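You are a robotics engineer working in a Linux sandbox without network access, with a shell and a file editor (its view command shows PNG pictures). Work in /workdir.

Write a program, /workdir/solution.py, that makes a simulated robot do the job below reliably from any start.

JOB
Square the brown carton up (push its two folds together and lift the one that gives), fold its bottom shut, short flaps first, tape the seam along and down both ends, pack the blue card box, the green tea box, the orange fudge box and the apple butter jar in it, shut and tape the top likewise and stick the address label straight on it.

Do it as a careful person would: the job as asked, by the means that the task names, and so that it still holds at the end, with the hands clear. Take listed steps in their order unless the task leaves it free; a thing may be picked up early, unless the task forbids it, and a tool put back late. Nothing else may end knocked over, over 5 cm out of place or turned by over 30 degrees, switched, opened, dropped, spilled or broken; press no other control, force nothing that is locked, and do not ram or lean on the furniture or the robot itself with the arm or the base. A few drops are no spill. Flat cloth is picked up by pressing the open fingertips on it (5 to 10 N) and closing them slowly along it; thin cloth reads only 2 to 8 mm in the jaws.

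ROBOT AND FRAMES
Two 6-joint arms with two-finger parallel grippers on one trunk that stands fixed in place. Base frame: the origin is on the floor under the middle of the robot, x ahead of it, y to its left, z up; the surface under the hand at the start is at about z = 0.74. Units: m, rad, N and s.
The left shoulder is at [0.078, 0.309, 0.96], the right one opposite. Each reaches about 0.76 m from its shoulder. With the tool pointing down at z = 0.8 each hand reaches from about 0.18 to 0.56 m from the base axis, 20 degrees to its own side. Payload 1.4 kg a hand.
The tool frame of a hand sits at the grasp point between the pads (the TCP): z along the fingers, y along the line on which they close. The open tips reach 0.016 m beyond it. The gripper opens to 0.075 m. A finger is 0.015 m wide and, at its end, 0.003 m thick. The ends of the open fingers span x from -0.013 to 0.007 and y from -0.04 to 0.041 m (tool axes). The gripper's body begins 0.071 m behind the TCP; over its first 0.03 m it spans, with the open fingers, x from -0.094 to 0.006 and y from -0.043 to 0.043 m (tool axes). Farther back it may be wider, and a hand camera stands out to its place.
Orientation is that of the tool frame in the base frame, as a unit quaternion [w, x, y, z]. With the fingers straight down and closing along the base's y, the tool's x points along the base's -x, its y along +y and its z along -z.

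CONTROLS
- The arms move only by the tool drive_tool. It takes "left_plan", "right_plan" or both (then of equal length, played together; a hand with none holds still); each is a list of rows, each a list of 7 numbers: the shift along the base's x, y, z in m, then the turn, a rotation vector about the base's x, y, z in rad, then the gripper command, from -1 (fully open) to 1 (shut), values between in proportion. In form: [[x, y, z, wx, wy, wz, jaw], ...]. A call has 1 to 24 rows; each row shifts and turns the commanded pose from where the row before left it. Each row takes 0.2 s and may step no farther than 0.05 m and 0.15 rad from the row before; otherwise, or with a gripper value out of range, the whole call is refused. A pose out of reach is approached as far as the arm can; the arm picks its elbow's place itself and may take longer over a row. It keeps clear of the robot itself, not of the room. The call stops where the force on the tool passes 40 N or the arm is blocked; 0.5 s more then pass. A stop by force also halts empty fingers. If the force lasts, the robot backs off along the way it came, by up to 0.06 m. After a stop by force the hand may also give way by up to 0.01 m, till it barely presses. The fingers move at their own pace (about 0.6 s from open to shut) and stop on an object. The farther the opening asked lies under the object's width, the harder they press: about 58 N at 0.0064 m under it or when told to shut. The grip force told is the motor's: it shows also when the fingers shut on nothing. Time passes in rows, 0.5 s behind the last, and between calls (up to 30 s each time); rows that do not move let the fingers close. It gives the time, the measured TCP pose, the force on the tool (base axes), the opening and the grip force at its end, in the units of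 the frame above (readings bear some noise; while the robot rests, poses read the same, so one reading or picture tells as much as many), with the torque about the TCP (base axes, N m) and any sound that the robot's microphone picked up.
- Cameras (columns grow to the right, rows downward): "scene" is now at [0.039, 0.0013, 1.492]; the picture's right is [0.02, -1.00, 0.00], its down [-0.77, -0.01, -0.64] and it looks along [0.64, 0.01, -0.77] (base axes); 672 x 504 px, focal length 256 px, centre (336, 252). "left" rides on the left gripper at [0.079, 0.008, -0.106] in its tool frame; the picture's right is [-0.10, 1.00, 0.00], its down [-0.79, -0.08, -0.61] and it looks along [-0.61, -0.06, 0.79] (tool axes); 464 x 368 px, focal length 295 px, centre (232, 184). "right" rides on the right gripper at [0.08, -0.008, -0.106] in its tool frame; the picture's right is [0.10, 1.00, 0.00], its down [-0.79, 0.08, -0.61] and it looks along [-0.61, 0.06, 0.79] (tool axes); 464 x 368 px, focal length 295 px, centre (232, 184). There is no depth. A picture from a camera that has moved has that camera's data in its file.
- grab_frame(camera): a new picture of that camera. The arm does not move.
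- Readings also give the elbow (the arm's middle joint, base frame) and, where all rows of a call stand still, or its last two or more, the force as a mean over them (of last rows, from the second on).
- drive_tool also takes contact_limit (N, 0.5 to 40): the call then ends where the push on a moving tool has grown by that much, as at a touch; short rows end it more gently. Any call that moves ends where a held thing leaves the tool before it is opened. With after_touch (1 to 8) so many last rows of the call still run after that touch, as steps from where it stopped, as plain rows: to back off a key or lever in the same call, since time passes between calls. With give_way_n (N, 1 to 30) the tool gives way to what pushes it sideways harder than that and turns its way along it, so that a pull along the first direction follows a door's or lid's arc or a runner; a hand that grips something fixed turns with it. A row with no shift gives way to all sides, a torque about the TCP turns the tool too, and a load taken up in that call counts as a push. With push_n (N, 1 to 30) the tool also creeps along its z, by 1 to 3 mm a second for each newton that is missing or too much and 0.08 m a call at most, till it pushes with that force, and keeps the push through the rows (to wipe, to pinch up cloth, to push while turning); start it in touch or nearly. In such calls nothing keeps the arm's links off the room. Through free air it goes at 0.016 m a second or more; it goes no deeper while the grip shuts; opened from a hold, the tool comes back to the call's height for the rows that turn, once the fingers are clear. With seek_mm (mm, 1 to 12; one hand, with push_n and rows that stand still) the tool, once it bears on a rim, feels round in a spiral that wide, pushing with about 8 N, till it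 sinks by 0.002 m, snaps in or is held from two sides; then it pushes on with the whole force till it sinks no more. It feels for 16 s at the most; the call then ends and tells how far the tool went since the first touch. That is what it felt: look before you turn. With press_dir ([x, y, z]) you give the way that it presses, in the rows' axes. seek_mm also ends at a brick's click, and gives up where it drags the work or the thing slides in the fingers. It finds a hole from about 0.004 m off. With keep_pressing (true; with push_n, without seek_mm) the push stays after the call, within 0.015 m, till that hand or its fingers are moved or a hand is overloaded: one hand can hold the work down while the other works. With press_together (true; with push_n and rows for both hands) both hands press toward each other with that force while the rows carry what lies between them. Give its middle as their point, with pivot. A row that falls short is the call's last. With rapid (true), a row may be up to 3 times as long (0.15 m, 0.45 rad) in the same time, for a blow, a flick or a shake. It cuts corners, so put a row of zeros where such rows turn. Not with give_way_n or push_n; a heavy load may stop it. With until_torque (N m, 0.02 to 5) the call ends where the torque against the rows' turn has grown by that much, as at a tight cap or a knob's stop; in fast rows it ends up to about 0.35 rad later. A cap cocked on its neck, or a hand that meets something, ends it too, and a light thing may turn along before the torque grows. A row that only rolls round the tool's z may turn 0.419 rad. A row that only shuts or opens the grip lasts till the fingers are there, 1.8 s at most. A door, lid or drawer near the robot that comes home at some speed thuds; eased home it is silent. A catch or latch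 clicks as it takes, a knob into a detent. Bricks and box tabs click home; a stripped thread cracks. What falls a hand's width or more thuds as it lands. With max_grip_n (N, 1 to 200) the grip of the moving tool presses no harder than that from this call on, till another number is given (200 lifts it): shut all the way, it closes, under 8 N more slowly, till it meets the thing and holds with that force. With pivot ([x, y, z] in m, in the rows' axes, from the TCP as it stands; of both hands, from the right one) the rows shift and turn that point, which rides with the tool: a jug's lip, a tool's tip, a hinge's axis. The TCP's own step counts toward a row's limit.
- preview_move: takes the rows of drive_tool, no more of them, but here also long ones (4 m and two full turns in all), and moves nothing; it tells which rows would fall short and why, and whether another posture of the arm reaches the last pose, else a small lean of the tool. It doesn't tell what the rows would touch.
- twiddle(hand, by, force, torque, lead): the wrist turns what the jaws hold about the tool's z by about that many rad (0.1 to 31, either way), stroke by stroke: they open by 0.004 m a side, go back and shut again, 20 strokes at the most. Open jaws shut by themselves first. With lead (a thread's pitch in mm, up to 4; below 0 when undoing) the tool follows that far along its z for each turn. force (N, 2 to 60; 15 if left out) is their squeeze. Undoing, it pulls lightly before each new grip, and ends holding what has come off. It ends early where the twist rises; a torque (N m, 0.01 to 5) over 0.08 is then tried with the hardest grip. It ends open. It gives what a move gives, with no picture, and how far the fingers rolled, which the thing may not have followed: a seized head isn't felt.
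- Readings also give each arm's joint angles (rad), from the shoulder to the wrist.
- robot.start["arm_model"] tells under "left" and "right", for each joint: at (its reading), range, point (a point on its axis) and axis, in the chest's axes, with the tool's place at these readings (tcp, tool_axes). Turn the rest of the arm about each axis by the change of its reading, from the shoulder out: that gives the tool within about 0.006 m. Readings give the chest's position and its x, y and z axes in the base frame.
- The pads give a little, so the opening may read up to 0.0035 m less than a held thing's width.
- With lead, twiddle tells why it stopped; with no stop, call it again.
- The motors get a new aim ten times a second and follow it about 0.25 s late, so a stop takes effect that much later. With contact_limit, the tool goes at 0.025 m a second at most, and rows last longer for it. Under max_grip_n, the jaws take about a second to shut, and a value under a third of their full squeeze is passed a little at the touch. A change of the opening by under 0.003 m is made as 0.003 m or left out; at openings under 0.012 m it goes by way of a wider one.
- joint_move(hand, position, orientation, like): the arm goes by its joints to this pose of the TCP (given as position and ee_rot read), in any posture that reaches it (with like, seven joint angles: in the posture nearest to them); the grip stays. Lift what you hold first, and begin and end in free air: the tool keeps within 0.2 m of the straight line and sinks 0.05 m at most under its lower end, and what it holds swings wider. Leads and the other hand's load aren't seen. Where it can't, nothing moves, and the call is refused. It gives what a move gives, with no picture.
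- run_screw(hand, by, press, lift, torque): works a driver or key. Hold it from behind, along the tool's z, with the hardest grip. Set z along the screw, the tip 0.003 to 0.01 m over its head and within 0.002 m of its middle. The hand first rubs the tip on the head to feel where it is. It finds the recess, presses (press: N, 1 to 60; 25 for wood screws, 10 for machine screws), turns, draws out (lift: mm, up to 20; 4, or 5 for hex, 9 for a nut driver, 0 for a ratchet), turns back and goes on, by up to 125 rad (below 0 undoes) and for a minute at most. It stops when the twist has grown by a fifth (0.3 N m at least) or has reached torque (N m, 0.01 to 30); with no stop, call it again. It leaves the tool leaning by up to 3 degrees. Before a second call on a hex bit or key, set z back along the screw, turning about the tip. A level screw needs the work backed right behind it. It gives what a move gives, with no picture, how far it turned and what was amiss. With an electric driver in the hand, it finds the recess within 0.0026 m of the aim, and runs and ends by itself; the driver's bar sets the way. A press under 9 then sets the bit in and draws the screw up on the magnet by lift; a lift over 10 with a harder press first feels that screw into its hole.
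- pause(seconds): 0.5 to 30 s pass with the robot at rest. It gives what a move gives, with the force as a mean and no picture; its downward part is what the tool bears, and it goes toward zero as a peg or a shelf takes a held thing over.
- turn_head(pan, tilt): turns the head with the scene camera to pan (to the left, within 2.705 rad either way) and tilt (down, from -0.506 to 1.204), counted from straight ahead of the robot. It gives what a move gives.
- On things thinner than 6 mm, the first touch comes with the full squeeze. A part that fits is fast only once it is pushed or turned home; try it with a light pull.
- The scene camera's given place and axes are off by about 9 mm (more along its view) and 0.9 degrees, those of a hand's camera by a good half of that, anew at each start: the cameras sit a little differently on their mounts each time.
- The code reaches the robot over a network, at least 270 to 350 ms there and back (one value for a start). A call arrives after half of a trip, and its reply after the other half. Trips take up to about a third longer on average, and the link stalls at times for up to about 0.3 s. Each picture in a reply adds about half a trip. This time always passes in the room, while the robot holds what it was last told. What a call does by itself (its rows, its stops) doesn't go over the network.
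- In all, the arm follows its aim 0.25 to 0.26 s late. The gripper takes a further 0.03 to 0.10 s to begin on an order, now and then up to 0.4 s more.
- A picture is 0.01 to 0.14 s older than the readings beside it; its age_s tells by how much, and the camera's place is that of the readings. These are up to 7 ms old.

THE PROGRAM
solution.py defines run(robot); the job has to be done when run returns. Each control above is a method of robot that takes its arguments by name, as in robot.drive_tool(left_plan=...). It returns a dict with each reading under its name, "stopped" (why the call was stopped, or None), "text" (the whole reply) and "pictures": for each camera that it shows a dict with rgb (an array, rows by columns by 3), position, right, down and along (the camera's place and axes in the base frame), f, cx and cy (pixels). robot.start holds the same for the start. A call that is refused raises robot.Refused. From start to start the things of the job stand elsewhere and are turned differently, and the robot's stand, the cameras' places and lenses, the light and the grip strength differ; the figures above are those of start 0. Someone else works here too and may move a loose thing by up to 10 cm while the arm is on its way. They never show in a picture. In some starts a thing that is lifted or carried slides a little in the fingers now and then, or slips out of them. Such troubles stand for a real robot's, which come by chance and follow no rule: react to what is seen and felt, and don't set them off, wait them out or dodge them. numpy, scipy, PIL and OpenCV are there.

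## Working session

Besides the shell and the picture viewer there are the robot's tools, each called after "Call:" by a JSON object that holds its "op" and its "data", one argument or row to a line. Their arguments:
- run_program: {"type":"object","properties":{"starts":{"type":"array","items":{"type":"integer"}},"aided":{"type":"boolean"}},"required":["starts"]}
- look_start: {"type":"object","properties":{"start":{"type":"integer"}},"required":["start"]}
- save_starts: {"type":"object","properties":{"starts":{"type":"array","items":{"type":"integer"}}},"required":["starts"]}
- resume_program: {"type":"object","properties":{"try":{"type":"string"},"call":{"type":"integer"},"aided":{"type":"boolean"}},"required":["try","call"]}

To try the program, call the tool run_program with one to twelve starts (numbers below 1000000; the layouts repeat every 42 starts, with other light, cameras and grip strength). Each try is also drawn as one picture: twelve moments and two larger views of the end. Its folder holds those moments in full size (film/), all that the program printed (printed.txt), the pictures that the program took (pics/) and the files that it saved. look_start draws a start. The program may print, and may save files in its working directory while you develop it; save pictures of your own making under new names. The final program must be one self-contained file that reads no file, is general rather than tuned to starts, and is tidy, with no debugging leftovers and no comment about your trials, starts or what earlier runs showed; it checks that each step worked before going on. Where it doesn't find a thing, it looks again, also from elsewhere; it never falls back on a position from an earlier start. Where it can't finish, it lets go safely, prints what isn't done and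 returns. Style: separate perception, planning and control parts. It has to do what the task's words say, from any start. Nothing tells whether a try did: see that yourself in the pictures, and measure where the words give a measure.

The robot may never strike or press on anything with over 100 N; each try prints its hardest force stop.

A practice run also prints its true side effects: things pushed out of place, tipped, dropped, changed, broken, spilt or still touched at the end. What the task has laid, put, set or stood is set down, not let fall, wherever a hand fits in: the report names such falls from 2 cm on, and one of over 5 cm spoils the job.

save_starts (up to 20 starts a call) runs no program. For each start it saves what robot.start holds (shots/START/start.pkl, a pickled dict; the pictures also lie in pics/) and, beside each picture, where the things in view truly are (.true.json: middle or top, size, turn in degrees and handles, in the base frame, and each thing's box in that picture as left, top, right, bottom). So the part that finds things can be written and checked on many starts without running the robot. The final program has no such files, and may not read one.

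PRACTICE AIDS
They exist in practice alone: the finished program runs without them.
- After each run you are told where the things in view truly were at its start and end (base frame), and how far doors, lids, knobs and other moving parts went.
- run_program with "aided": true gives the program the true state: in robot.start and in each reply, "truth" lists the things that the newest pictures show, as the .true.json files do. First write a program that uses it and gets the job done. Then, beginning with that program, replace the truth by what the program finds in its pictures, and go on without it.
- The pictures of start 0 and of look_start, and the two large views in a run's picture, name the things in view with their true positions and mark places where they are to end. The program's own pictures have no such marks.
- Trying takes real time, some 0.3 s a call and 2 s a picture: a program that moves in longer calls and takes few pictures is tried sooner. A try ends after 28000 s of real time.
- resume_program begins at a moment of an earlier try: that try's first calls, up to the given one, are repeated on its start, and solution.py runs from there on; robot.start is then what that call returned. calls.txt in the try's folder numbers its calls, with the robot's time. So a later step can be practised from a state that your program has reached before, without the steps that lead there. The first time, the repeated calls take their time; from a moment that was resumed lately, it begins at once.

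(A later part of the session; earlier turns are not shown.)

```bash
cd /workdir; cat t_per.py; cat t_lay.py | head -50; cat shots/19/pics/000_scene.true.json | head -c 5000
```

```text
from dv import *
from core import *
import time
np.set_printoptions(precision=3,suppress=True,linewidth=200)
ims=[]
for n,L in logs('054'):
    t0=time.time(); v=View(L[0]['pic']); T={}
    for e in L: T.update(e['T'])
    v.hidden|=v.mask([PLATFORM.corners()],2)
    for a in ARMS: v.hide(*a.balls(Arm.PARKED))
    tb=find_table(v); lf=find_leaflet(v,tb); ok=lambda p:tb.inset(p)>0 and p[0]<.75
    th=[tb,lf]
    ok=lambda p:tb.inset(p)>0 and not v.mask(lf.hulls())[tuple(v.project(p).astype(int)[::-1])]
    th+=[find_good(v,g,ok) for g in GOODS]+[find_feeder(v,ok),find_gun(v,ok)]
    ev=np.where(v.mask(tb.hulls()),2*v.brown()-1,-v.pale()); ev[v.mask([b.corners() for t in th[1:] if t for b in t.boxes()],1)&(ev>0)]=0
    gs=[Carton(x,y,yaw) for x in np.arange(.25,.56,.04) for y in np.arange(-.35,.05,.04) for yaw in(-30,-10,10,30)]
    c=Fit(v,ev,gs).refine(gs,PLACE,keep=1); c=Fit(v,ev,[c]).refine([c],PLACE); th.append(c)
    im=cv2.resize(L[0]['pic']['rgb'],None,fx=2,fy=2,interpolation=cv2.INTER_CUBIC); im[cv2.resize(np.uint8(v.hidden),None,fx=2,fy=2)>0]//=2
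    for t in th:
        if t:
            for h in t.hulls(): cv2.polylines(im,[cv2.convexHull(np.int32((v.project(h)+.5)*2*16-8))],True,(0,255,255),1,cv2.LINE_AA,4)
    ims.append(cv2.resize(im[140:740,300:1280],None,fx=.5,fy=.5,interpolation=cv2.INTER_AREA))
    print(n,'%.1fs'%(time.time()-t0),'table',np.array([tb.x,tb.yaw,tb.y]),'leaf',lf and np.array([lf.x-tb.x,lf.y,lf.yaw]),'gun',th[7] and np.array([th[7].x,th[7].y,th[7].yaw]),[t is not None for t in th].count(False))
    pickle.dump((th,T),open(f'/tmp/th{n}.pkl','wb'))
mont(ims,3)
from dv import *
from core import *
import json
LAY={}
SUR={}
for n,L in logs('054'):
    p=L[0]['pic']; v=View(Camera.of(p),p['rgb'])
    v.hidden|=v.mask([PLATFORM.corners()],2)
    for a in ARMS: v.hide(*a.balls(Arm.PARKED))
    tb=find_table(v); lf=find_leaflet(v,tb); SUR[n]=(tb,lf,find_gun(v,lambda p:tb.inset(p)>0 and p[1]<-.3))
for n in range(42):
    S=pickle.load(open(f'shots/{n}/start.pkl','rb')); p=S['pictures']['scene']; v=View(Camera.of(p),p['rgb'])
    T={t['name']:t for f in glob.glob(f'shots/{n}/pics/*.true.json') for t in json.load(open(f))['things']}
    v.hidden|=v.mask([PLATFORM.corners()],2)
    for a in ARMS: v.hide(*a.balls(joints(S,a),.075)); c,r=a.balls(joints(S,a)); v.hide(c[-10:],r[-10:]*1.4)
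    guesses = [Table(x, y, 0) for x in np.arange(0.1, 0.4, 0.05) for y in np.arange(-0.5, 0.2, 0.05)]
    tb=Fit(v, 2 * filled(v.pale()) - 1, guesses).refine(guesses, dict(x=0.02, y=0.02, yaw=2), keep=1, rounds=4)
    lf=find_leaflet(v,tb); gun=None
    if n in SUR: tb,lf,gun=SUR[n]
    if 'leaflet' in T: t=T['leaflet']; c=V(*t['centre'])-Rz(t['yaw']+90)@V(.082,0,0); lf=Leaflet(c[0],c[1],t['yaw']+90)
    if 'red tape gun' in T: t=T['red tape gun']; c=V(*t['centre'])+Rz(t['yaw'])@V(.1405,-.0495,0); gun=Gun(c[0],c[1],t['yaw'])
    t=T['address label']; c=V(*t['centre'])+Rz(t['yaw']+90)@V(.026,0,0); fd=Feeder(c[0],c[1],t['yaw']+90)
    I=T['brown carton inside']; yaw=I['yaw']+90; c=V(*I['top'])+Rz(yaw)@V(.045,0,0); ct=Carton(c[0],c[1],yaw)
    G=[replace(g,x=T[g.name]['centre'][0],y=T[g.name]['centre'][1],yaw=T[g.name]['yaw']) for g in GOODS]
    f=lambda t:'   -   -   -' if t is None else '%3.0f %3.0f %3.0f'%(t.x*100,t.y*100,t.yaw)
    print('%2d%s'%(n,'s' if n in SUR else ' '),f(tb),'|',f(lf),'*' if 'leaflet' in T else ' ','|',f(fd),'|',f(gun),'*' if 'red tape gun' in T else ' ','|',f(ct))
    LAY[n]=[None if t is None else (t.x,t.y,t.yaw) for t in(tb,lf,fd,gun,ct,*G)]
pickle.dump(LAY,open('layouts.pkl','wb'))
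{"time_s": 0.0, "things": [{"name": "blue card box", "centre": [0.434, 0.144, 0.75], "size": [0.09, 0.058, 0.02], "yaw": -100.0, "tilt": 0, "foot_top_z": [0.74, 0.76], "box": [263, 201, 296, 223]}, {"name": "brown carton inside", "top": [0.404, -0.172, 0.823], "size": [0.208, 0.148], "yaw": -87.0}, {"name": "green tea box", "centre": [0.302, 0.18, 0.759], "size": [0.1, 0.052, 0.038], "yaw": 10.0, "tilt": 0, "foot_top_z": [0.74, 0.778], "box": [253, 231, 279, 271]}, {"name": "orange fudge box", "centre": [0.436, 0.259, 0.755], "size": [0.075, 0.048, 0.03], "yaw": 123.0, "tilt": 0, "foot_top_z": [0.74, 0.77], "box": [227, 199, 258, 226]}, {"name": "apple butter jar", "centre": [0.615, 0.021, 0.764], "size": [0.048, 0.048, 0.048], "yaw": 136.0, "tilt": 0, "foot_top_z": [0.74, 0.788], "box": [310, 150, 325, 171]}, {"name": "address label", "centre": [0.565, 0.14, 0.815], "size": [0.076, 0.114, 0.0], "yaw": -90.0, "tilt": 0, "foot_top_z": [0.814, 0.816], "box": [265, 149, 291, 180]}, {"name": "brown carton left bottom flap", "centre": [0.36, -0.144, 0.748], "handles": [[0.329, -0.171, 0.749]], "moves": "turns", "axis": [0.04, -1.0, 0.03], "pivot": [0.401, -0.142, 0.748], "now": 0.0, "shut_open": [90.0, 0.0], "box": [348, 215, 402, 244]}, {"name": "brown carton front bottom flap", "centre": [0.358, -0.174, 0.742], "handles": [[0.324, -0.14, 0.742]], "moves": "turns", "axis": [-0.04, 1.0, 0.0], "pivot": [0.398, -0.172, 0.742], "now": 0.0, "shut_open": [90.0, 0.0], "box": [348, 217, 421, 246]}, {"name": "brown carton left wall", "centre": [0.447, -0.14, 0.748], "moves": "turns", "axis": [-1.0, -0.04, 0.0], "pivot": [0.451, -0.22, 0.749], "now": 2.0, "shut_open": [90.0, 0.0], "box": [343, 190, 397, 220]}, {"name": "brown carton back bottom flap", "centre": [0.364, -0.334, 0.751],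 "handles": [[0.334, -0.371, 0.751]], "moves": "turns", "axis": [0.04, -1.0, 0.0], "pivot": [0.405, -0.332, 0.751], "now": 0.0, "shut_open": [90.0, 0.0], "box": [399, 210, 473, 240]}, {"name": "brown carton back wall", "centre": [0.456, -0.33, 0.751], "moves": "turns", "axis": [-1.0, -0.04, 0.0], "pivot": [0.461, -0.44, 0.749], "now": 178.0, "shut_open": [90.0, 0.0], "box": [393, 183, 467, 216]}, {"name": "brown carton left top flap", "centre": [0.535, -0.136, 0.748], "handles": [[0.567, -0.135, 0.748]], "moves": "turns", "axis": [-0.04, 1.0, -0.03], "pivot": [0.494, -0.138, 0.748], "now": 0.0, "shut_open": [90.0, 0.0], "box": [341, 169, 389, 194]}, {"name": "brown carton front top flap", "centre": [0.54, -0.166, 0.742], "handles": [[0.572, -0.165, 0.742]], "moves": "turns", "axis": [0.04, -1.0, 0.0], "pivot": [0.499, -0.168, 0.742], "now": 0.0, "shut_open": [90.0, 0.0]}, {"name": "brown carton back top flap", "centre": [0.547, -0.326, 0.751], "handles": [[0.579, -0.324, 0.751]], "moves": "turns", "axis": [-0.04, 1.0, 0.0], "pivot": [0.506, -0.327, 0.751], "now": 0.0, "shut_open": [90.0, 0.0], "box": [394, 163, 457, 188]}, {"name": "red tape gun", "centre": [0.434, -0.536, 0.769], "size": [0.307, 0.125, 0.058], "yaw": 10.0, "tilt": 0, "foot_top_z": [0.74, 0.798], "handles": [[0.345, -0.569, 0.769]], "box": [468, 152, 511, 219]}, {"name": "leaflet", "centre": [0.759, -0.22, 0.873], "size": [0.42, 0.193, 0.265], "yaw": -90.0, "tilt": 0, "foot_top_z": [0.74, 1.005], "box": [321, 37, 472, 154]}]}
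```

```bash
cd /workdir; ls runs | tail -8; ls runs/053* ; ls runs/053*/film; head -20 runs/056*/calls.txt | cut -c1-200; cat s1.py | head -80
```

```text
055_start6
056_start12
056_start17
056_start22
056_start29
056_start32
056_start36
057_start17
calls.pkl
calls.txt
film
film.png
log.pkl
pics
printed.txt
solution.py
00_417s.png
01_417s.png
02_439s.png
03_439s.png
04_455s.png
05_455s.png
06_479s.png
07_479s.png
08_495s.png
09_495s.png
10_495s.png
11_495s.png
==> runs/056_start12/calls.txt <==
1 5.3 s drive_tool
2 9.6 s drive_tool
3 10.9 s turn_head
4 11.2 s grab_frame
5 17.2 s drive_tool
6 21.2 s drive_tool
7 21.6 s grab_frame
8 27.4 s drive_tool
9 31.7 s drive_tool
10 32.0 s grab_frame
11 37.8 s drive_tool
12 38.2 s grab_frame
13 44.2 s drive_tool
14 49.9 s drive_tool
15 51.4 s drive_tool
16 51.7 s grab_frame
17 57.7 s drive_tool
18 61.7 s drive_tool
19 62.0 s grab_frame
20 67.9 s drive_tool

==> runs/056_start17/calls.txt <==
1 4.1 s drive_tool
2 9.3 s drive_tool
3 10.7 s turn_head
4 11.0 s grab_frame
5 17.0 s drive_tool
6 21.2 s drive_tool
7 21.5 s grab_frame
8 27.4 s drive_tool
9 28.8 s drive_tool
10 29.1 s grab_frame
11 34.1 s drive_tool
12 34.5 s grab_frame
13 40.3 s drive_tool
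14 42.9 s drive_tool
15 43.2 s grab_frame
16 49.1 s drive_tool
17 49.4 s grab_frame
18 54.3 s drive_tool
19 54.6 s grab_frame
20 60.5 s drive_tool

==> runs/056_start22/calls.txt <==
1 3.9 s drive_tool
2 9.2 s drive_tool
3 10.6 s turn_head
4 10.9 s grab_frame
5 17.0 s drive_tool
6 21.1 s drive_tool
7 21.5 s grab_frame
8 26.6 s drive_tool
9 27.0 s grab_frame
10 32.8 s drive_tool
11 33.1 s grab_frame
12 39.1 s drive_tool
13 40.1 s drive_tool
14 40.5 s grab_frame
15 46.4 s drive_tool
16 47.5 s drive_tool
17 47.8 s grab_frame
18 53.4 s drive_tool
19 53.8 s grab_frame
20 59.9 s drive_tool

==> runs/056_start29/calls.txt <==
1 4.5 s drive_tool
2 9.5 s drive_tool
3 10.8 s turn_head
4 11.1 s grab_frame
5 17.1 s drive_tool
6 21.3 s drive_tool
7 21.6 s grab_frame
8 27.4 s drive_tool
9 28.9 s drive_tool
10 29.1 s grab_frame
11 34.4 s drive_tool
12 34.7 s grab_frame
13 40.5 s drive_tool
14 41.9 s drive_tool
15 42.2 s grab_frame
16 48.1 s drive_tool
17 51.1 s drive_tool
18 51.4 s grab_frame
19 57.3 s drive_tool
20 58.5 s drive_tool

==> runs/056_start32/calls.txt <==
1 4.7 s drive_tool
2 9.3 s drive_tool
3 10.7 s turn_head
4 11.1 s grab_frame
5 17.2 s drive_tool
6 21.6 s drive_tool
7 22.0 s grab_frame
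8 28.2 s drive_tool
9 31.4 s drive_tool
10 31.9 s grab_frame
11 36.5 s drive_tool
12 36.8 s grab_frame
13 42.8 s drive_tool
14 47.5 s drive_tool
15 47.9 s grab_frame
16 54.0 s drive_tool
17 57.1 s drive_tool
18 57.5 s grab_frame
19 62.4 s drive_tool
20 62.8 s grab_frame

==> runs/056_start36/calls.txt <==
1 4.9 s drive_tool
2 9.7 s drive_tool
3 11.0 s turn_head
4 11.3 s grab_frame
5 15.7 s drive_tool
6 15.9 s grab_frame
7 21.6 s drive_tool
8 21.9 s grab_frame
9 27.4 s drive_tool
10 27.7 s grab_frame
11 33.6 s drive_tool
12 37.6 s drive_tool
13 37.9 s grab_frame
14 43.7 s drive_tool
15 47.1 s drive_tool
16 47.4 s grab_frame
17 53.2 s drive_tool
18 55.4 s drive_tool
19 55.7 s grab_frame
20 61.7 s drive_tool
def pin(b):
    o,W=flat_pose(b); P=lambda x,y,z:o+W@V(x,y,z)
    RR=W@Rx(22)@DOWN; RL=W@Ry(-25)@Rz(-90)@Ry(-10)@DOWN; e=-.131; yp=-.02
    b.go2(T(P(e-.015,yp,.05),RL,1),T(P(e+.025,-.295,.05),RR,1))
    b.go2(b.ff(L,T(P(e-.015,yp,0),RL),[0,0,-4]),b.ff(Rr,T(P(e+.025,-.295,0),RR),[0,0,-3]),step=0.01)
    z=b.tip(L)[2]-.74
    b.fine(L,T(P(e-.008,yp,z+.006),RL),w=V(.3,.3,1))
    for i in range(4): b.go(L,b.cmd[L][0]+W@V(.005,0,.6*(.74+z+.006-b.tip(L)[2])),step=0.002,quiet=1)
    p=b.tip(L)
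    b.go(L,*b.ff(L,T([p[0],p[1],.74+z+.003],RL),W@V(1,0,-10)),step=0.004)
def square(b):
    o,W=flat_pose(b); P=lambda x,y,z:o+W@V(x,y,z); RR=W@Rx(22)@DOWN; e=-.131
    def tip(th):
        a=np.radians(th); c=P(e+.02+np.clip(th-100,0,30)*.002,-.11-.16*np.cos(a)-.0035*np.sin(a),.0035+.16*np.sin(a)-.0035*np.cos(a))
        k=np.clip((th-100)/30,0,1); c=c+W@(V(0,-.002,-.012)*(1-k)+k*.015*V(0,np.cos(a),-np.sin(a))); c[2]=max(c[2],.74)
        return c
    b.go(Rr,*T(P(e+.02,-.283,-.002),RR),step=0.004)
    b.go(Rr,*b.ff(Rr,T(P(e+.02,-.268,-.001),RR),W@V(0,6,0)),step=0.004); b.pic(Rr); b.show(L)
    dy=(W.T@(b.tip(Rr)-o))[1]+.272; print('dy',dy); o=o+W@V(0,dy,0)
    arc=lambda ts:b.rows({Rr:b.path(Rr,[b.ff(Rr,T(tip(t),RR),W@V(0,np.interp(t,[0,20,60],[6,5,1.5]),0)) for t in ts],step=.008)})
    arc([2,5,8,12,16,22]); b.pic('scene'); b.tr(); b.show(Rr)
    assert any(t['now']>10 for t in b.r['truth'] if t['name'].endswith(('left wall','right wall')))
    arc(range(25,141,5))
    b.note(b.robot.pause(seconds=6)); box_pose(b)
    b.rows({Rr:b.path(Rr,[T(tip(t),RR) for t in range(135,70,-5)],step=.02)})
    b.go(Rr,*T(b.tip(Rr)+W@V(0,-.03,.03),RR))
    b.go(L,b.p(L)+[0,0,.003],b.R(L),step=.01); b.go(L,b.p(L)+W@V(-.02,0,.03));b.go(L,b.p(L)+W@V(0,0,.18))
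    box_pose(b)
def slide(b,to):
    o,W=flat_pose(b); R=Rx(10)@DOWN; p=o+W@V(0,-.08,.012); d=V(*to,.74)-o
    b.go(Rr,*T(p+[0,0,.03],R,1),quiet=1)
    b.go(Rr,*b.ff(Rr,T(p,R),[0,0,-4]),step=0.01,quiet=1)
    b.go(Rr,*b.ff(Rr,T(p+d,R),2*d/np.linalg.norm(d)+[0,0,-4]),step=0.01,quiet=1)
    b.go(Rr,*T(p+d+[0,0,.04],R),quiet=1); b.go(Rr,*T([.35,-.45,.86],R),quiet=1)
def side_R(W,sg,roll,inw=55,lean=15):
    return W@Ry(-lean)@Rx(-sg*inw)@Rz(roll)@DOWN
def flip(b,to,F=7,r0=55):
    c,R=box_pose(b); ay=R[:,1]*np.sign(R[1,1]); ay[2]=0; ay/=np.linalg.norm(ay); W=np.c_[np.cross(ay,[0,0,1]),ay,[0,0,1]]
    def hands(c,d,roll,F=0):
        o=[]
        for h,sg in((L,1),(Rr,-1)):
            t=T(c+W@V(0,sg*(.1135+.003+d),0),side_R(W,sg,sg*roll),1)
            o.append(b.ff(h,t,W@V(0,-sg*F,0)))
        return o
    b.go2(*hands(c+[0,0,.16],.04,-r0)); b.go2(*hands(c,.03,-r0)); b.go2(*hands(c,0,-r0),step=.008)
    b.go2(*hands(c,0,-r0,F),step=.008)
    top=V(*to,.74+.175); b.go2(*hands(top,0,-r0,F),step=.015); box_pose(b)
    for r in np.linspace(-r0,r0,3)[1:]: b.go2(*hands(top,0,r,F),astep=.1); box_pose(b)
    return hands
```

View /workdir/start0/pics/000_scene.png

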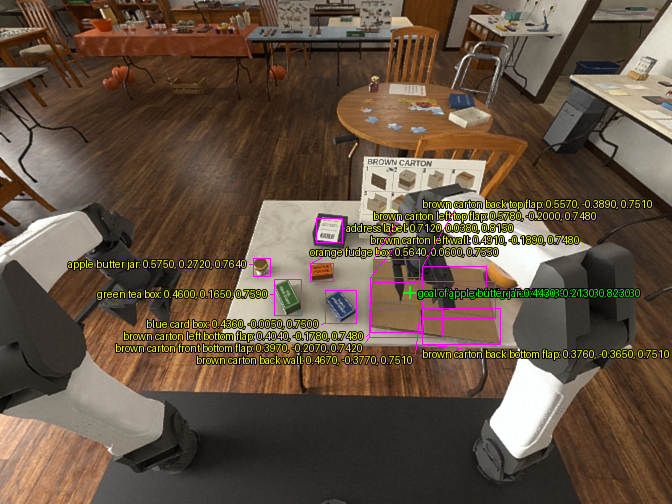

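```bash
cd /workdir; sed -n 80,200p s1.py; cat s2.py; cat s3.py; cat s4.py
```

```text
def flipP(b,h,to,gam=25,cam=1,yaw=0):
    sg=1 if h==L else -1
    c,R=box_pose(b); ay=R[:,1]*np.sign(R[1,1]); ay[2]=0; ay/=np.linalg.norm(ay); W=np.c_[np.cross(ay,[0,0,1]),ay,[0,0,1]]
    piv=V(c[0],c[1],.74)+W@V(.131,0,0)
    def pose(phi,piv,W,off=0,jaw=None,back=0):
        Rb=W@Ry(phi); Rp=W@Ry(max(phi,30)); R=Rp@Rz(-sg*gam)@Ry(-90)@Rz(90*sg*cam)@DOWN
        edge=piv+Rb@V(-.262,0,.165)
        return (edge+Rp@V(.012-back,0,off),R,jaw)
    b.go(h,*pose(0,piv,W,.02,-1,.07)); b.go(h,*pose(0,piv,W,.025,-1),step=.015)
    b.rows({h:b.path(h,[pose(f,piv,W,.036,-1) for f in range(0,31,5)],step=.015)}); box_pose(b)
    b.rows({h:b.path(h,[pose(30,piv,W,.036*(1-k),-1+2*k) for k in np.linspace(0,1,9)],n=1)}); b.show(h); box_pose(b)
    up=V(0,0,.012)
    b.rows({h:b.path(h,[pose(f,piv+(V(*to,.74)-W@V(.083,0,0)-piv)*(f-30)/60+up,W,0,1) for f in range(35,91,5)],step=.02)}); b.show(h); box_pose(b)
    b.go(h,b.cmd[h][0]-up,step=.005); box_pose(b)
    b.grip(h,0); b.go(h,b.cmd[h][0]+[-.004,0,.035],Ry(-12)@b.cmd[h][1]); box_pose(b)
def stand_pose(b):
    c,R=box_pose(b); ay=R[:,1]*np.sign(R[1,1]); ay[2]=0; ay/=np.linalg.norm(ay); W=np.c_[np.cross(ay,[0,0,1]),ay,[0,0,1]]
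    return c+V(0,0,.051),W
def shorts(b,end=150,r=.06):
    c,W=stand_pose(b)
    def tip(h,th,off=.005,F=0):
        sg=1 if h==L else -1; a=np.radians(th)
        t=T(c+W@V(.02*min(1,max(th,0)/90),sg*(.1117-r*np.sin(a)+off*np.cos(a)),-.004+r*np.cos(a)+off*np.sin(a)),W@Ry(-15)@Rx(-sg*np.interp(th,[0,90,150],[50,38,20]))@Rz(-sg*90)@DOWN,1)
        return b.ff(h,t,W@V(0,-sg*np.cos(a),-np.sin(a))*F)
    for h,sg in((L,1),(Rr,-1)): b.go(h,*T(c+W@V(0,sg*.15,.11),tip(h,0)[1],1),quiet=1)
    b.go2(tip(L,0,.02),tip(Rr,0,.02))
    for ths in(range(-5,91,5),range(95,end+1,5)):
        b.rows({h:b.path(h,[tip(h,t,F=np.interp(t,[0,20,150],[0,2.5,8])) for t in ths],n=1) for h in ARM}); b.show(L); b.show(Rr); box_pose(b)
    b.note(b.robot.pause(seconds=6))
    b.rows({h:b.path(h,[tip(h,t) for t in range(end,60,-10)],n=1) for h in ARM}); box_pose(b)
    b.go2(*[T(c+W@V(0,sg*.11,.11),tip(h,0)[1],1) for h,sg in((L,1),(Rr,-1))]); box_pose(b)
def longs(b):
    c,W=stand_pose(b)
    RR={L:W@Ry(-30)@Rx(-45)@Rz(-90)@DOWN,Rr:W@Ry(-22)@Rx(40)@Rz(70)@DOWN}
    def tip(h,th,r=.06,off=.005):
        sg=-1 if h==L else 1; a=np.radians(th)
        return T(c+W@V(sg*(.0817-r*np.sin(a)+off*np.cos(a)),sg*.006*np.cos(a)-sg*.02*np.sin(a)**2,r*np.cos(a)+off*np.sin(a)),RR[h],1),W@V(-sg*np.cos(a),0,-np.sin(a))*np.interp(th,[-5,5,90],[0,2.8,6])
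    b.go2(T(c+W@V(-.11,.03,.11),RR[L],1),T(c+W@V(.10,0,.10),RR[Rr],1))
    b.go2(tip(L,0,.04,.02)[0],tip(Rr,0,off=.02)[0])
    b.go(L,*b.ff(L,tip(L,0,.04,.003)[0],W@V(1,0,0)),step=.005)
    b.follow({Rr:[tip(Rr,t) for t in range(-10,91,5)]},every=3,log=True); box_pose(b)
    b.go(Rr,*b.ff(Rr,tip(Rr,90)[0],V(0,0,-12)),step=.005)
    b.go(L,*tip(L,0,.066,.012)[0],step=.01)
    b.follow({L:[tip(L,t,.064) for t in range(-10,91,5)]},every=3,log=True); box_pose(b); b.show(L); b.show(Rr)
    b.note(b.robot.pause(seconds=10))
    b.go2(*[(b.p(h)+[0,0,.07],RR[h]) for h in(L,Rr)],step=.01); box_pose(b)
def gunR(s,el):
    e=np.radians(el); z=V(0,0,1); u=-(np.cos(e)*s+np.sin(e)*z); v=-np.sin(e)*s+np.cos(e)*z; return np.c_[u,v,np.cross(u,v)]
GP=V(-.197,.0325,-.004); GR=Ry(-8)@Rz(180)@DOWN
def gun_t(p,R,jaw=1): return (p+R@GP,R@GR,jaw)
ROLLER=-GR.T@GP
def gun_truth(b):
    for t in b.r['truth']:
        if 'tape' in t['name']: print('  ',{k:v for k,v in t.items() if k not in('box','foot_top_z')})
def look(b,h,at,d,R):
    o=V(.08,0,-.106); al=V(-.61,0,.79)
    b.go(h,V(*at)-R@(o+al*d),R,quiet=1); return b.pic(h)
def pick_gun(b,hp,yaw):
    p=V(*hp)+Rz(yaw)@V(.034,0,0); R=Rz(24)@GR
    b.go(Rr,p+[0,0,.12],Rz(110)@Ry(-8)@Rz(180)@DOWN,-1,quiet=1)
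    b.go(Rr,p+[0,0,.08],R,-1); b.fine(Rr,(p+[0,0,-.004],R,-1)); b.grip(Rr,1); b.show(Rr); b.grip(Rr,-.3); b.grip(Rr,1)
    b.pic('scene'); gun_truth(b)
    b.go(Rr,p+[0,0,.10],R,step=.015); b.pic('scene'); gun_truth(b)

GLOAD=(4.5,GR.T@(V(-.155,.05,0)-GP))
def roller(b): return b.p(Rr)+b.R(Rr)@ROLLER
def hold_flaps(b,c,W,y=.06):
    R=W@Rx(-48)@Rz(-90)@DOWN; j=-.45
    b.go(L,*T(c+W@V(0,y+.06,.10),R,j),quiet=1); b.go(L,*T(c+W@V(0,y,.05),R,j),quiet=1)
    b.rows({L:b.path(L,[b.ff(L,T(c+W@V(0,y,z),R,j),[0,0,-F]) for z,F in((.03,3),(.015,9),(.002,17))],step=.006)}); b.show(L)
def gmove(b,c,W,pts,**kw):
    s=W[:,1]
    b.rows({Rr:b.path(Rr,[b.ff(Rr,gun_t(c+W@V(0,y,z),gunR(s,el)),W@V(0,fy,fz),at=ROLLER) for y,z,el,fy,fz in pts],**{'step':.008,'astep':.05,**kw})})
    u=W.T@(b.R(Rr)@GR.T)[:,0]
    print('%.0fs roller'%b.r['time'],np.round(W.T@(roller(b)-c)*1000).astype(int),'want',pts[-1][:3],'el %.0f'%np.degrees(np.arctan2(-u[2],-u[1])),'F',np.round(W.T@b.F(Rr),1))
def turn(b,to,yaw):
    c,W=stand_pose(b); y0=np.degrees(np.arctan2(W[1,0],W[0,0])); RR={L:Ry(-15)@Rx(-50)@DOWN,Rr:Ry(-15)@Rx(50)@DOWN}
    def hands(c,W,d,z,F=0): return [b.ff(h,T(c+W@V(0,sg*(.1135+d),z),RR[h],1),W@V(0,-sg*F,0)) for h,sg in((L,1),(Rr,-1))]
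    b.go2(*hands(c,W,.05,.06)); b.go2(*hands(c,W,.02,-.06)); b.go2(*hands(c,W,0,-.06,3),step=.008)
    c=V(*to,c[2]); b.go2(*hands(c,Rz(yaw),.002,-.06,3),step=.005); b.go2(*hands(c,Rz(yaw),.03,-.05)); b.go2(*hands(c,Rz(yaw),.06,.08)); box_pose(b)
def true_roller(b):
    t=[t for t in b.r['truth'] if t['name']=='red tape gun'][0]; G=b.R(Rr)@GR.T
    d=V(*t['centre'])-t['handles'][0]; a=G@V(.0935,.017,0); G=rotv(np.cross(a,d)/np.linalg.norm(a)/np.linalg.norm(d))@G
    return V(*t['centre'])+G@V(.1405,-.0495,0),G
def rep(b,pic=True):
    cc,W=stand_pose(b); p,G=true_roller(b); u=W.T@G[:,0]
    print('   true',np.round(W.T@(p-cc)*1000).astype(int),'el %.0f'%np.degrees(np.arctan2(-u[2],-u[1])),'w',np.round(W.T@G[:,2],2))
    ex=[t for t in b.r['truth'] if 'tape' in t['name'] and 'gun' not in t['name']]
    if ex: print(ex)
    return p-roller(b)
def gfollow(b,c,W,pts,X,every=2,seg=.008):
    """pts: y,z,el,normal angle (0=+y,-90=down),force"""
    P=[]
    for a,e in zip(pts,pts[1:]):
        a,e=V(*a),V(*e); n=int(max(np.linalg.norm((e-a)[:2])/seg,abs(e[2]-a[2])/3))+1; P+=[a+(e-a)*k/n for k in range(1,n+1)]
    for i in range(0,len(P),every):
        rows=[]
        for y,z,el,na,F in P[i:i+every]:
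            n=W@V(0,np.cos(np.radians(na)),np.sin(np.radians(na))); p=c+W@V(0,y,z)
            rows.append(b.ff(Rr,gun_t(p,gunR(W[:,1],el)),n*F+X,at=ROLLER))
        b.rows({Rr:b.path(Rr,rows,step=.04)})
        e=p-roller(b)
        if F>0: e-=n*(e@n)
        K=b.stiff(Rr,ROLLER)
        if F>0:
            B=np.c_[W[:,0],np.cross(W[:,0],n)]; Kt=B.T@K@B; X=X+.6*B@Kt@B.T@e
        else: X=X+.6*K@e
        X*=min(1,6/np.linalg.norm(X))
    print('%.0fs roller'%b.r['time'],np.round(W.T@(roller(b)-c)*1000).astype(int),'want',pts[-1][:3],'X',np.round(W.T@X,1))
    return X
def gfollow(b,c,W,pts,X,every=2,seg=.007,log=False):
    """pts: y,z,el,normal angle (0=+y,-90=down),force"""
    P=[]
    for a,e in zip(pts,pts[1:]):
        a,e=V(*a),V(*e); n=int(max(np.linalg.norm((e-a)[:2])/seg,abs(e[2]-a[2])/3,abs(e[4]-a[4])/1.5))+1; P+=[a+(e-a)*k/n for k in range(1,n+1)]
    for i in range(0,len(P),every):
        rows=[]
        for y,z,el,na,F in P[i:i+every]:
            n=W@V(0,np.cos(np.radians(na)),np.sin(np.radians(na))); p=c+W@V(0,y,z)
            if F>0: p=p+n*np.clip((roller(b)-p)@n,-.015,.015); X=X-n*(X@n)
            rows.append(b.ff(Rr,gun_t(p,gunR(W[:,1],el)),n*F+X,at=ROLLER))
        r=b.rows({Rr:b.path(Rr,rows,step=.04)})
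        e=p-roller(b); K=b.stiff(Rr,ROLLER)
        if F>0:
            B=np.c_[W[:,0],np.cross(W[:,0],n)]; X=X+.6*B@np.linalg.solve(B.T@np.linalg.inv(K)@B,B.T@e)
        else: X=X+.6*K@e
        X*=min(1,5/np.linalg.norm(X))
        if log: print(np.round(W.T@(roller(b)-c)*1000).astype(int)[1:],'%.0f'%el,r.get('heard') or '',end='; ')
    print('%.0fs roller'%b.r['time'],np.round(W.T@(roller(b)-c)*1000).astype(int),'X',np.round(W.T@X,1))
    return X
def turn(b,to,yaw):
    c,W=stand_pose(b); y0=np.degrees(np.arctan2(W[1,0],W[0,0]))
    def hands(c,y,d,z,F=0):
        W=Rz(y); return [b.ff(h,T(c+W@V(0,sg*(.1135+d),z),Rz(y*.6)@Ry(-15)@Rx(-50*sg)@DOWN,1),W@V(0,-sg*F,0)) for h,sg in((L,1),(Rr,-1))]
    b.go2(*hands(c,y0,.05,.06)); b.go2(*hands(c,y0,.02,-.06)); b.go2(*hands(c,y0,0,-.06,3),step=.008)
    e=V(*to,c[2]); P=[hands(c+(e-c)*k,y0+(yaw-y0)*k,.002,-.06,3) for k in np.linspace(0,1,25)[1:]]
    b.rows({L:[p[0] for p in P],Rr:[p[1] for p in P]})
    b.go2(*hands(e,yaw,.03,-.05)); b.go2(*hands(e,yaw,.03,.04)); box_pose(b)
gb=np.array([(0,0,0,.028),(-.05,.02,0,.03),(-.117,.056,0,.062)]+[(u,.0325,0,.02) for u in(-.19,-.23,-.28)])
def gunballs(c,W,pts):
    out=[];mm=9
    for y,z,el in pts:
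        p=c+W@V(0,y,z); G=gunR(W[:,1],el); t=gun_t(p,G); q,m=aik(Rr,t[0],t[1]); mm=min(mm,m)
        A=arm_balls(Rr,q,.022); out+=[A,np.c_[p+gb[:,:3]@G.T,gb[:,3]]]; mm=min(mm,plat_clear(A)*10)
    return np.vstack(out),mm
def search(c,W,B,tips,gap=0):
    res=[]
    for tp in tips:
      for az in range(0,360,15):
        for tilt in(0,15,30,45,60):
          for roll in range(0,360,30):
            R=W@Rz(az)@Ry(tilt)@Rz(roll)@DOWN; t=T(c+W@V(*tp),R); q,m=aik(L,t[0],R)
            if m<.2: continue
            A=arm_balls(L,q,gap)
            if (A[16:,2]-A[16:,3]).min()<c[2]+.005: continue
            res.append((min(ball_dist(A,B),plat_clear(A)),round(float(m),2),tp,az,tilt,roll))
    res.sort(key=lambda r:-r[0]); return res[:3]
def gfollow(b,c,W,pts,X,every=2,seg=.007,track=None):
    """pts: y,z,el,Fy,Fz ; track: axis (1|2) whose nominal is the measured place"""
    P=[]
    for a,e in zip(pts,pts[1:]):
        a,e=V(*a),V(*e); n=int(max(np.linalg.norm((e-a)[:2])/seg,abs(e[2]-a[2])/3,np.abs(e-a)[3:].max()/1.5))+1; P+=[a+(e-a)*k/n for k in range(1,n+1)]
    for i in range(0,len(P),every):
        rows=[]; m=W.T@(roller(b)-c)
        for y,z,el,fy,fz in P[i:i+every]:
            p=V(0,y,z); F=V(0,fy,fz)
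            if track: p[track]+=np.clip(m[track]-p[track],-.02,.02)
            X=X*(F==0); rows.append(b.ff(Rr,gun_t(c+W@p,gunR(W[:,1],el)),W@(F+X),at=ROLLER))
        r=b.rows({Rr:b.path(Rr,rows,step=.04)})
        m=W.T@(roller(b)-c); C=W.T@np.linalg.inv(b.stiff(Rr,ROLLER))@W; k=F==0
        X[k]+=.6*np.linalg.solve(C[k][:,k],(p-m)[k]); X=np.clip(X,-3,3)
        print(np.round(m*1000).astype(int)[1:],r.get('heard') or '',end='; ')
    print('X',np.round(X,1))
    return X
def padR(W,sg,al,lean,flip):
    """open hand whose outer finger's pad edge meets the end wall on side sg; returns R and the contact point in the tool frame"""
    R=W@Ry(-lean)@Rx(-sg*al)@Rz(flip)@DOWN
    return R,V(0,np.sign((R.T@W[:,1])[1])*sg*.0375,.014)
def tumble_path(c,W,d=.022,back=-.09):
    g=V(-.1668+d,0,.184-d); out=[]
    for phi in range(0,91,5):
        e=np.interp(phi,[0,45],[.0834,back]); out.append(V(c[0],c[1],.74)+W@(V(e,0,0)+Ry(phi)@g))
    return np.array(out)
def pad_search(c,W,h):
    sg=1 if h==L else -1; P=tumble_path(c,W)+W@V(0,sg*.1135,0); res=[]
    for al in(25,30,35,40,50):
        for lean in range(-30,61,10):
            for flip in(0,180):
                R,at=padR(W,sg,al,lean,flip); q,m=aik(h,P-R@at,np.broadcast_to(R,(len(P),3,3))); res.append((round(float(m.min()),2),al,lean,flip))
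    return sorted(res)[::-1]
def tumble(b,to,yaw,F=5,d=.022):
    c,W0=stand_pose(b); y0=np.degrees(np.arctan2(W0[1,0],W0[0,0])); g=V(-.1668+d,0,.184-d); foot=V(c[0],c[1],.74)
    LEAN={L:10,Rr:48}
    def hands(p,y,out=0,F=0):
        o={}; W=Rz(y)
        for h,sg in((L,1),(Rr,-1)):
            R,at=padR(W,sg,35,LEAN[h],0); o[h]=b.ff(h,(p+W@V(0,sg*(.1135+out),0)-R@at,R,-1),W@V(0,-sg*F,0)+[0,0,.13*F],at=at)
        return o
    p0=foot+W0@(V(.0834,0,0)+g)
    for h in ARM: b.jgo(h,hands(p0+[0,0,.05],y0,.03)[h])
    b.go2(*hands(p0,y0,.015).values(),step=.02); b.go2(*hands(p0,y0,0).values(),step=.008); b.go2(*hands(p0,y0,0,F).values(),step=.006); box_pose(b)
    def seg(phis):
        P=[]
        for phi in phis:
            k=np.clip(phi/45,0,1); y=y0+(yaw-y0)*k; e=(foot+W0@V(.0834,0,0))*(1-k)+k*(V(*to,.74)+Rz(yaw)@V(-.09,0,0))
            P.append(hands(e+Rz(y)@Ry(phi)@g+[0,0,np.interp(phi,[0,15,40,50,85,90],[0,.01,.01,-.003,-.003,0])],y,0,F))
        b.rows({h:[p[h] for p in P] for h in ARM}); b.show(L); b.show(Rr); box_pose(b)
        return e+Rz(y)@Ry(phi)@g
    seg(np.arange(2,25,2)); seg(np.arange(26,47,2)); seg(np.arange(48,69,2.5)); p=seg(np.arange(70,91,2.5))
    b.go2(*hands(p,yaw,.015).values(),step=.01); b.go2(*hands(p+[0,0,.05],yaw,.03).values()); box_pose(b)
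```

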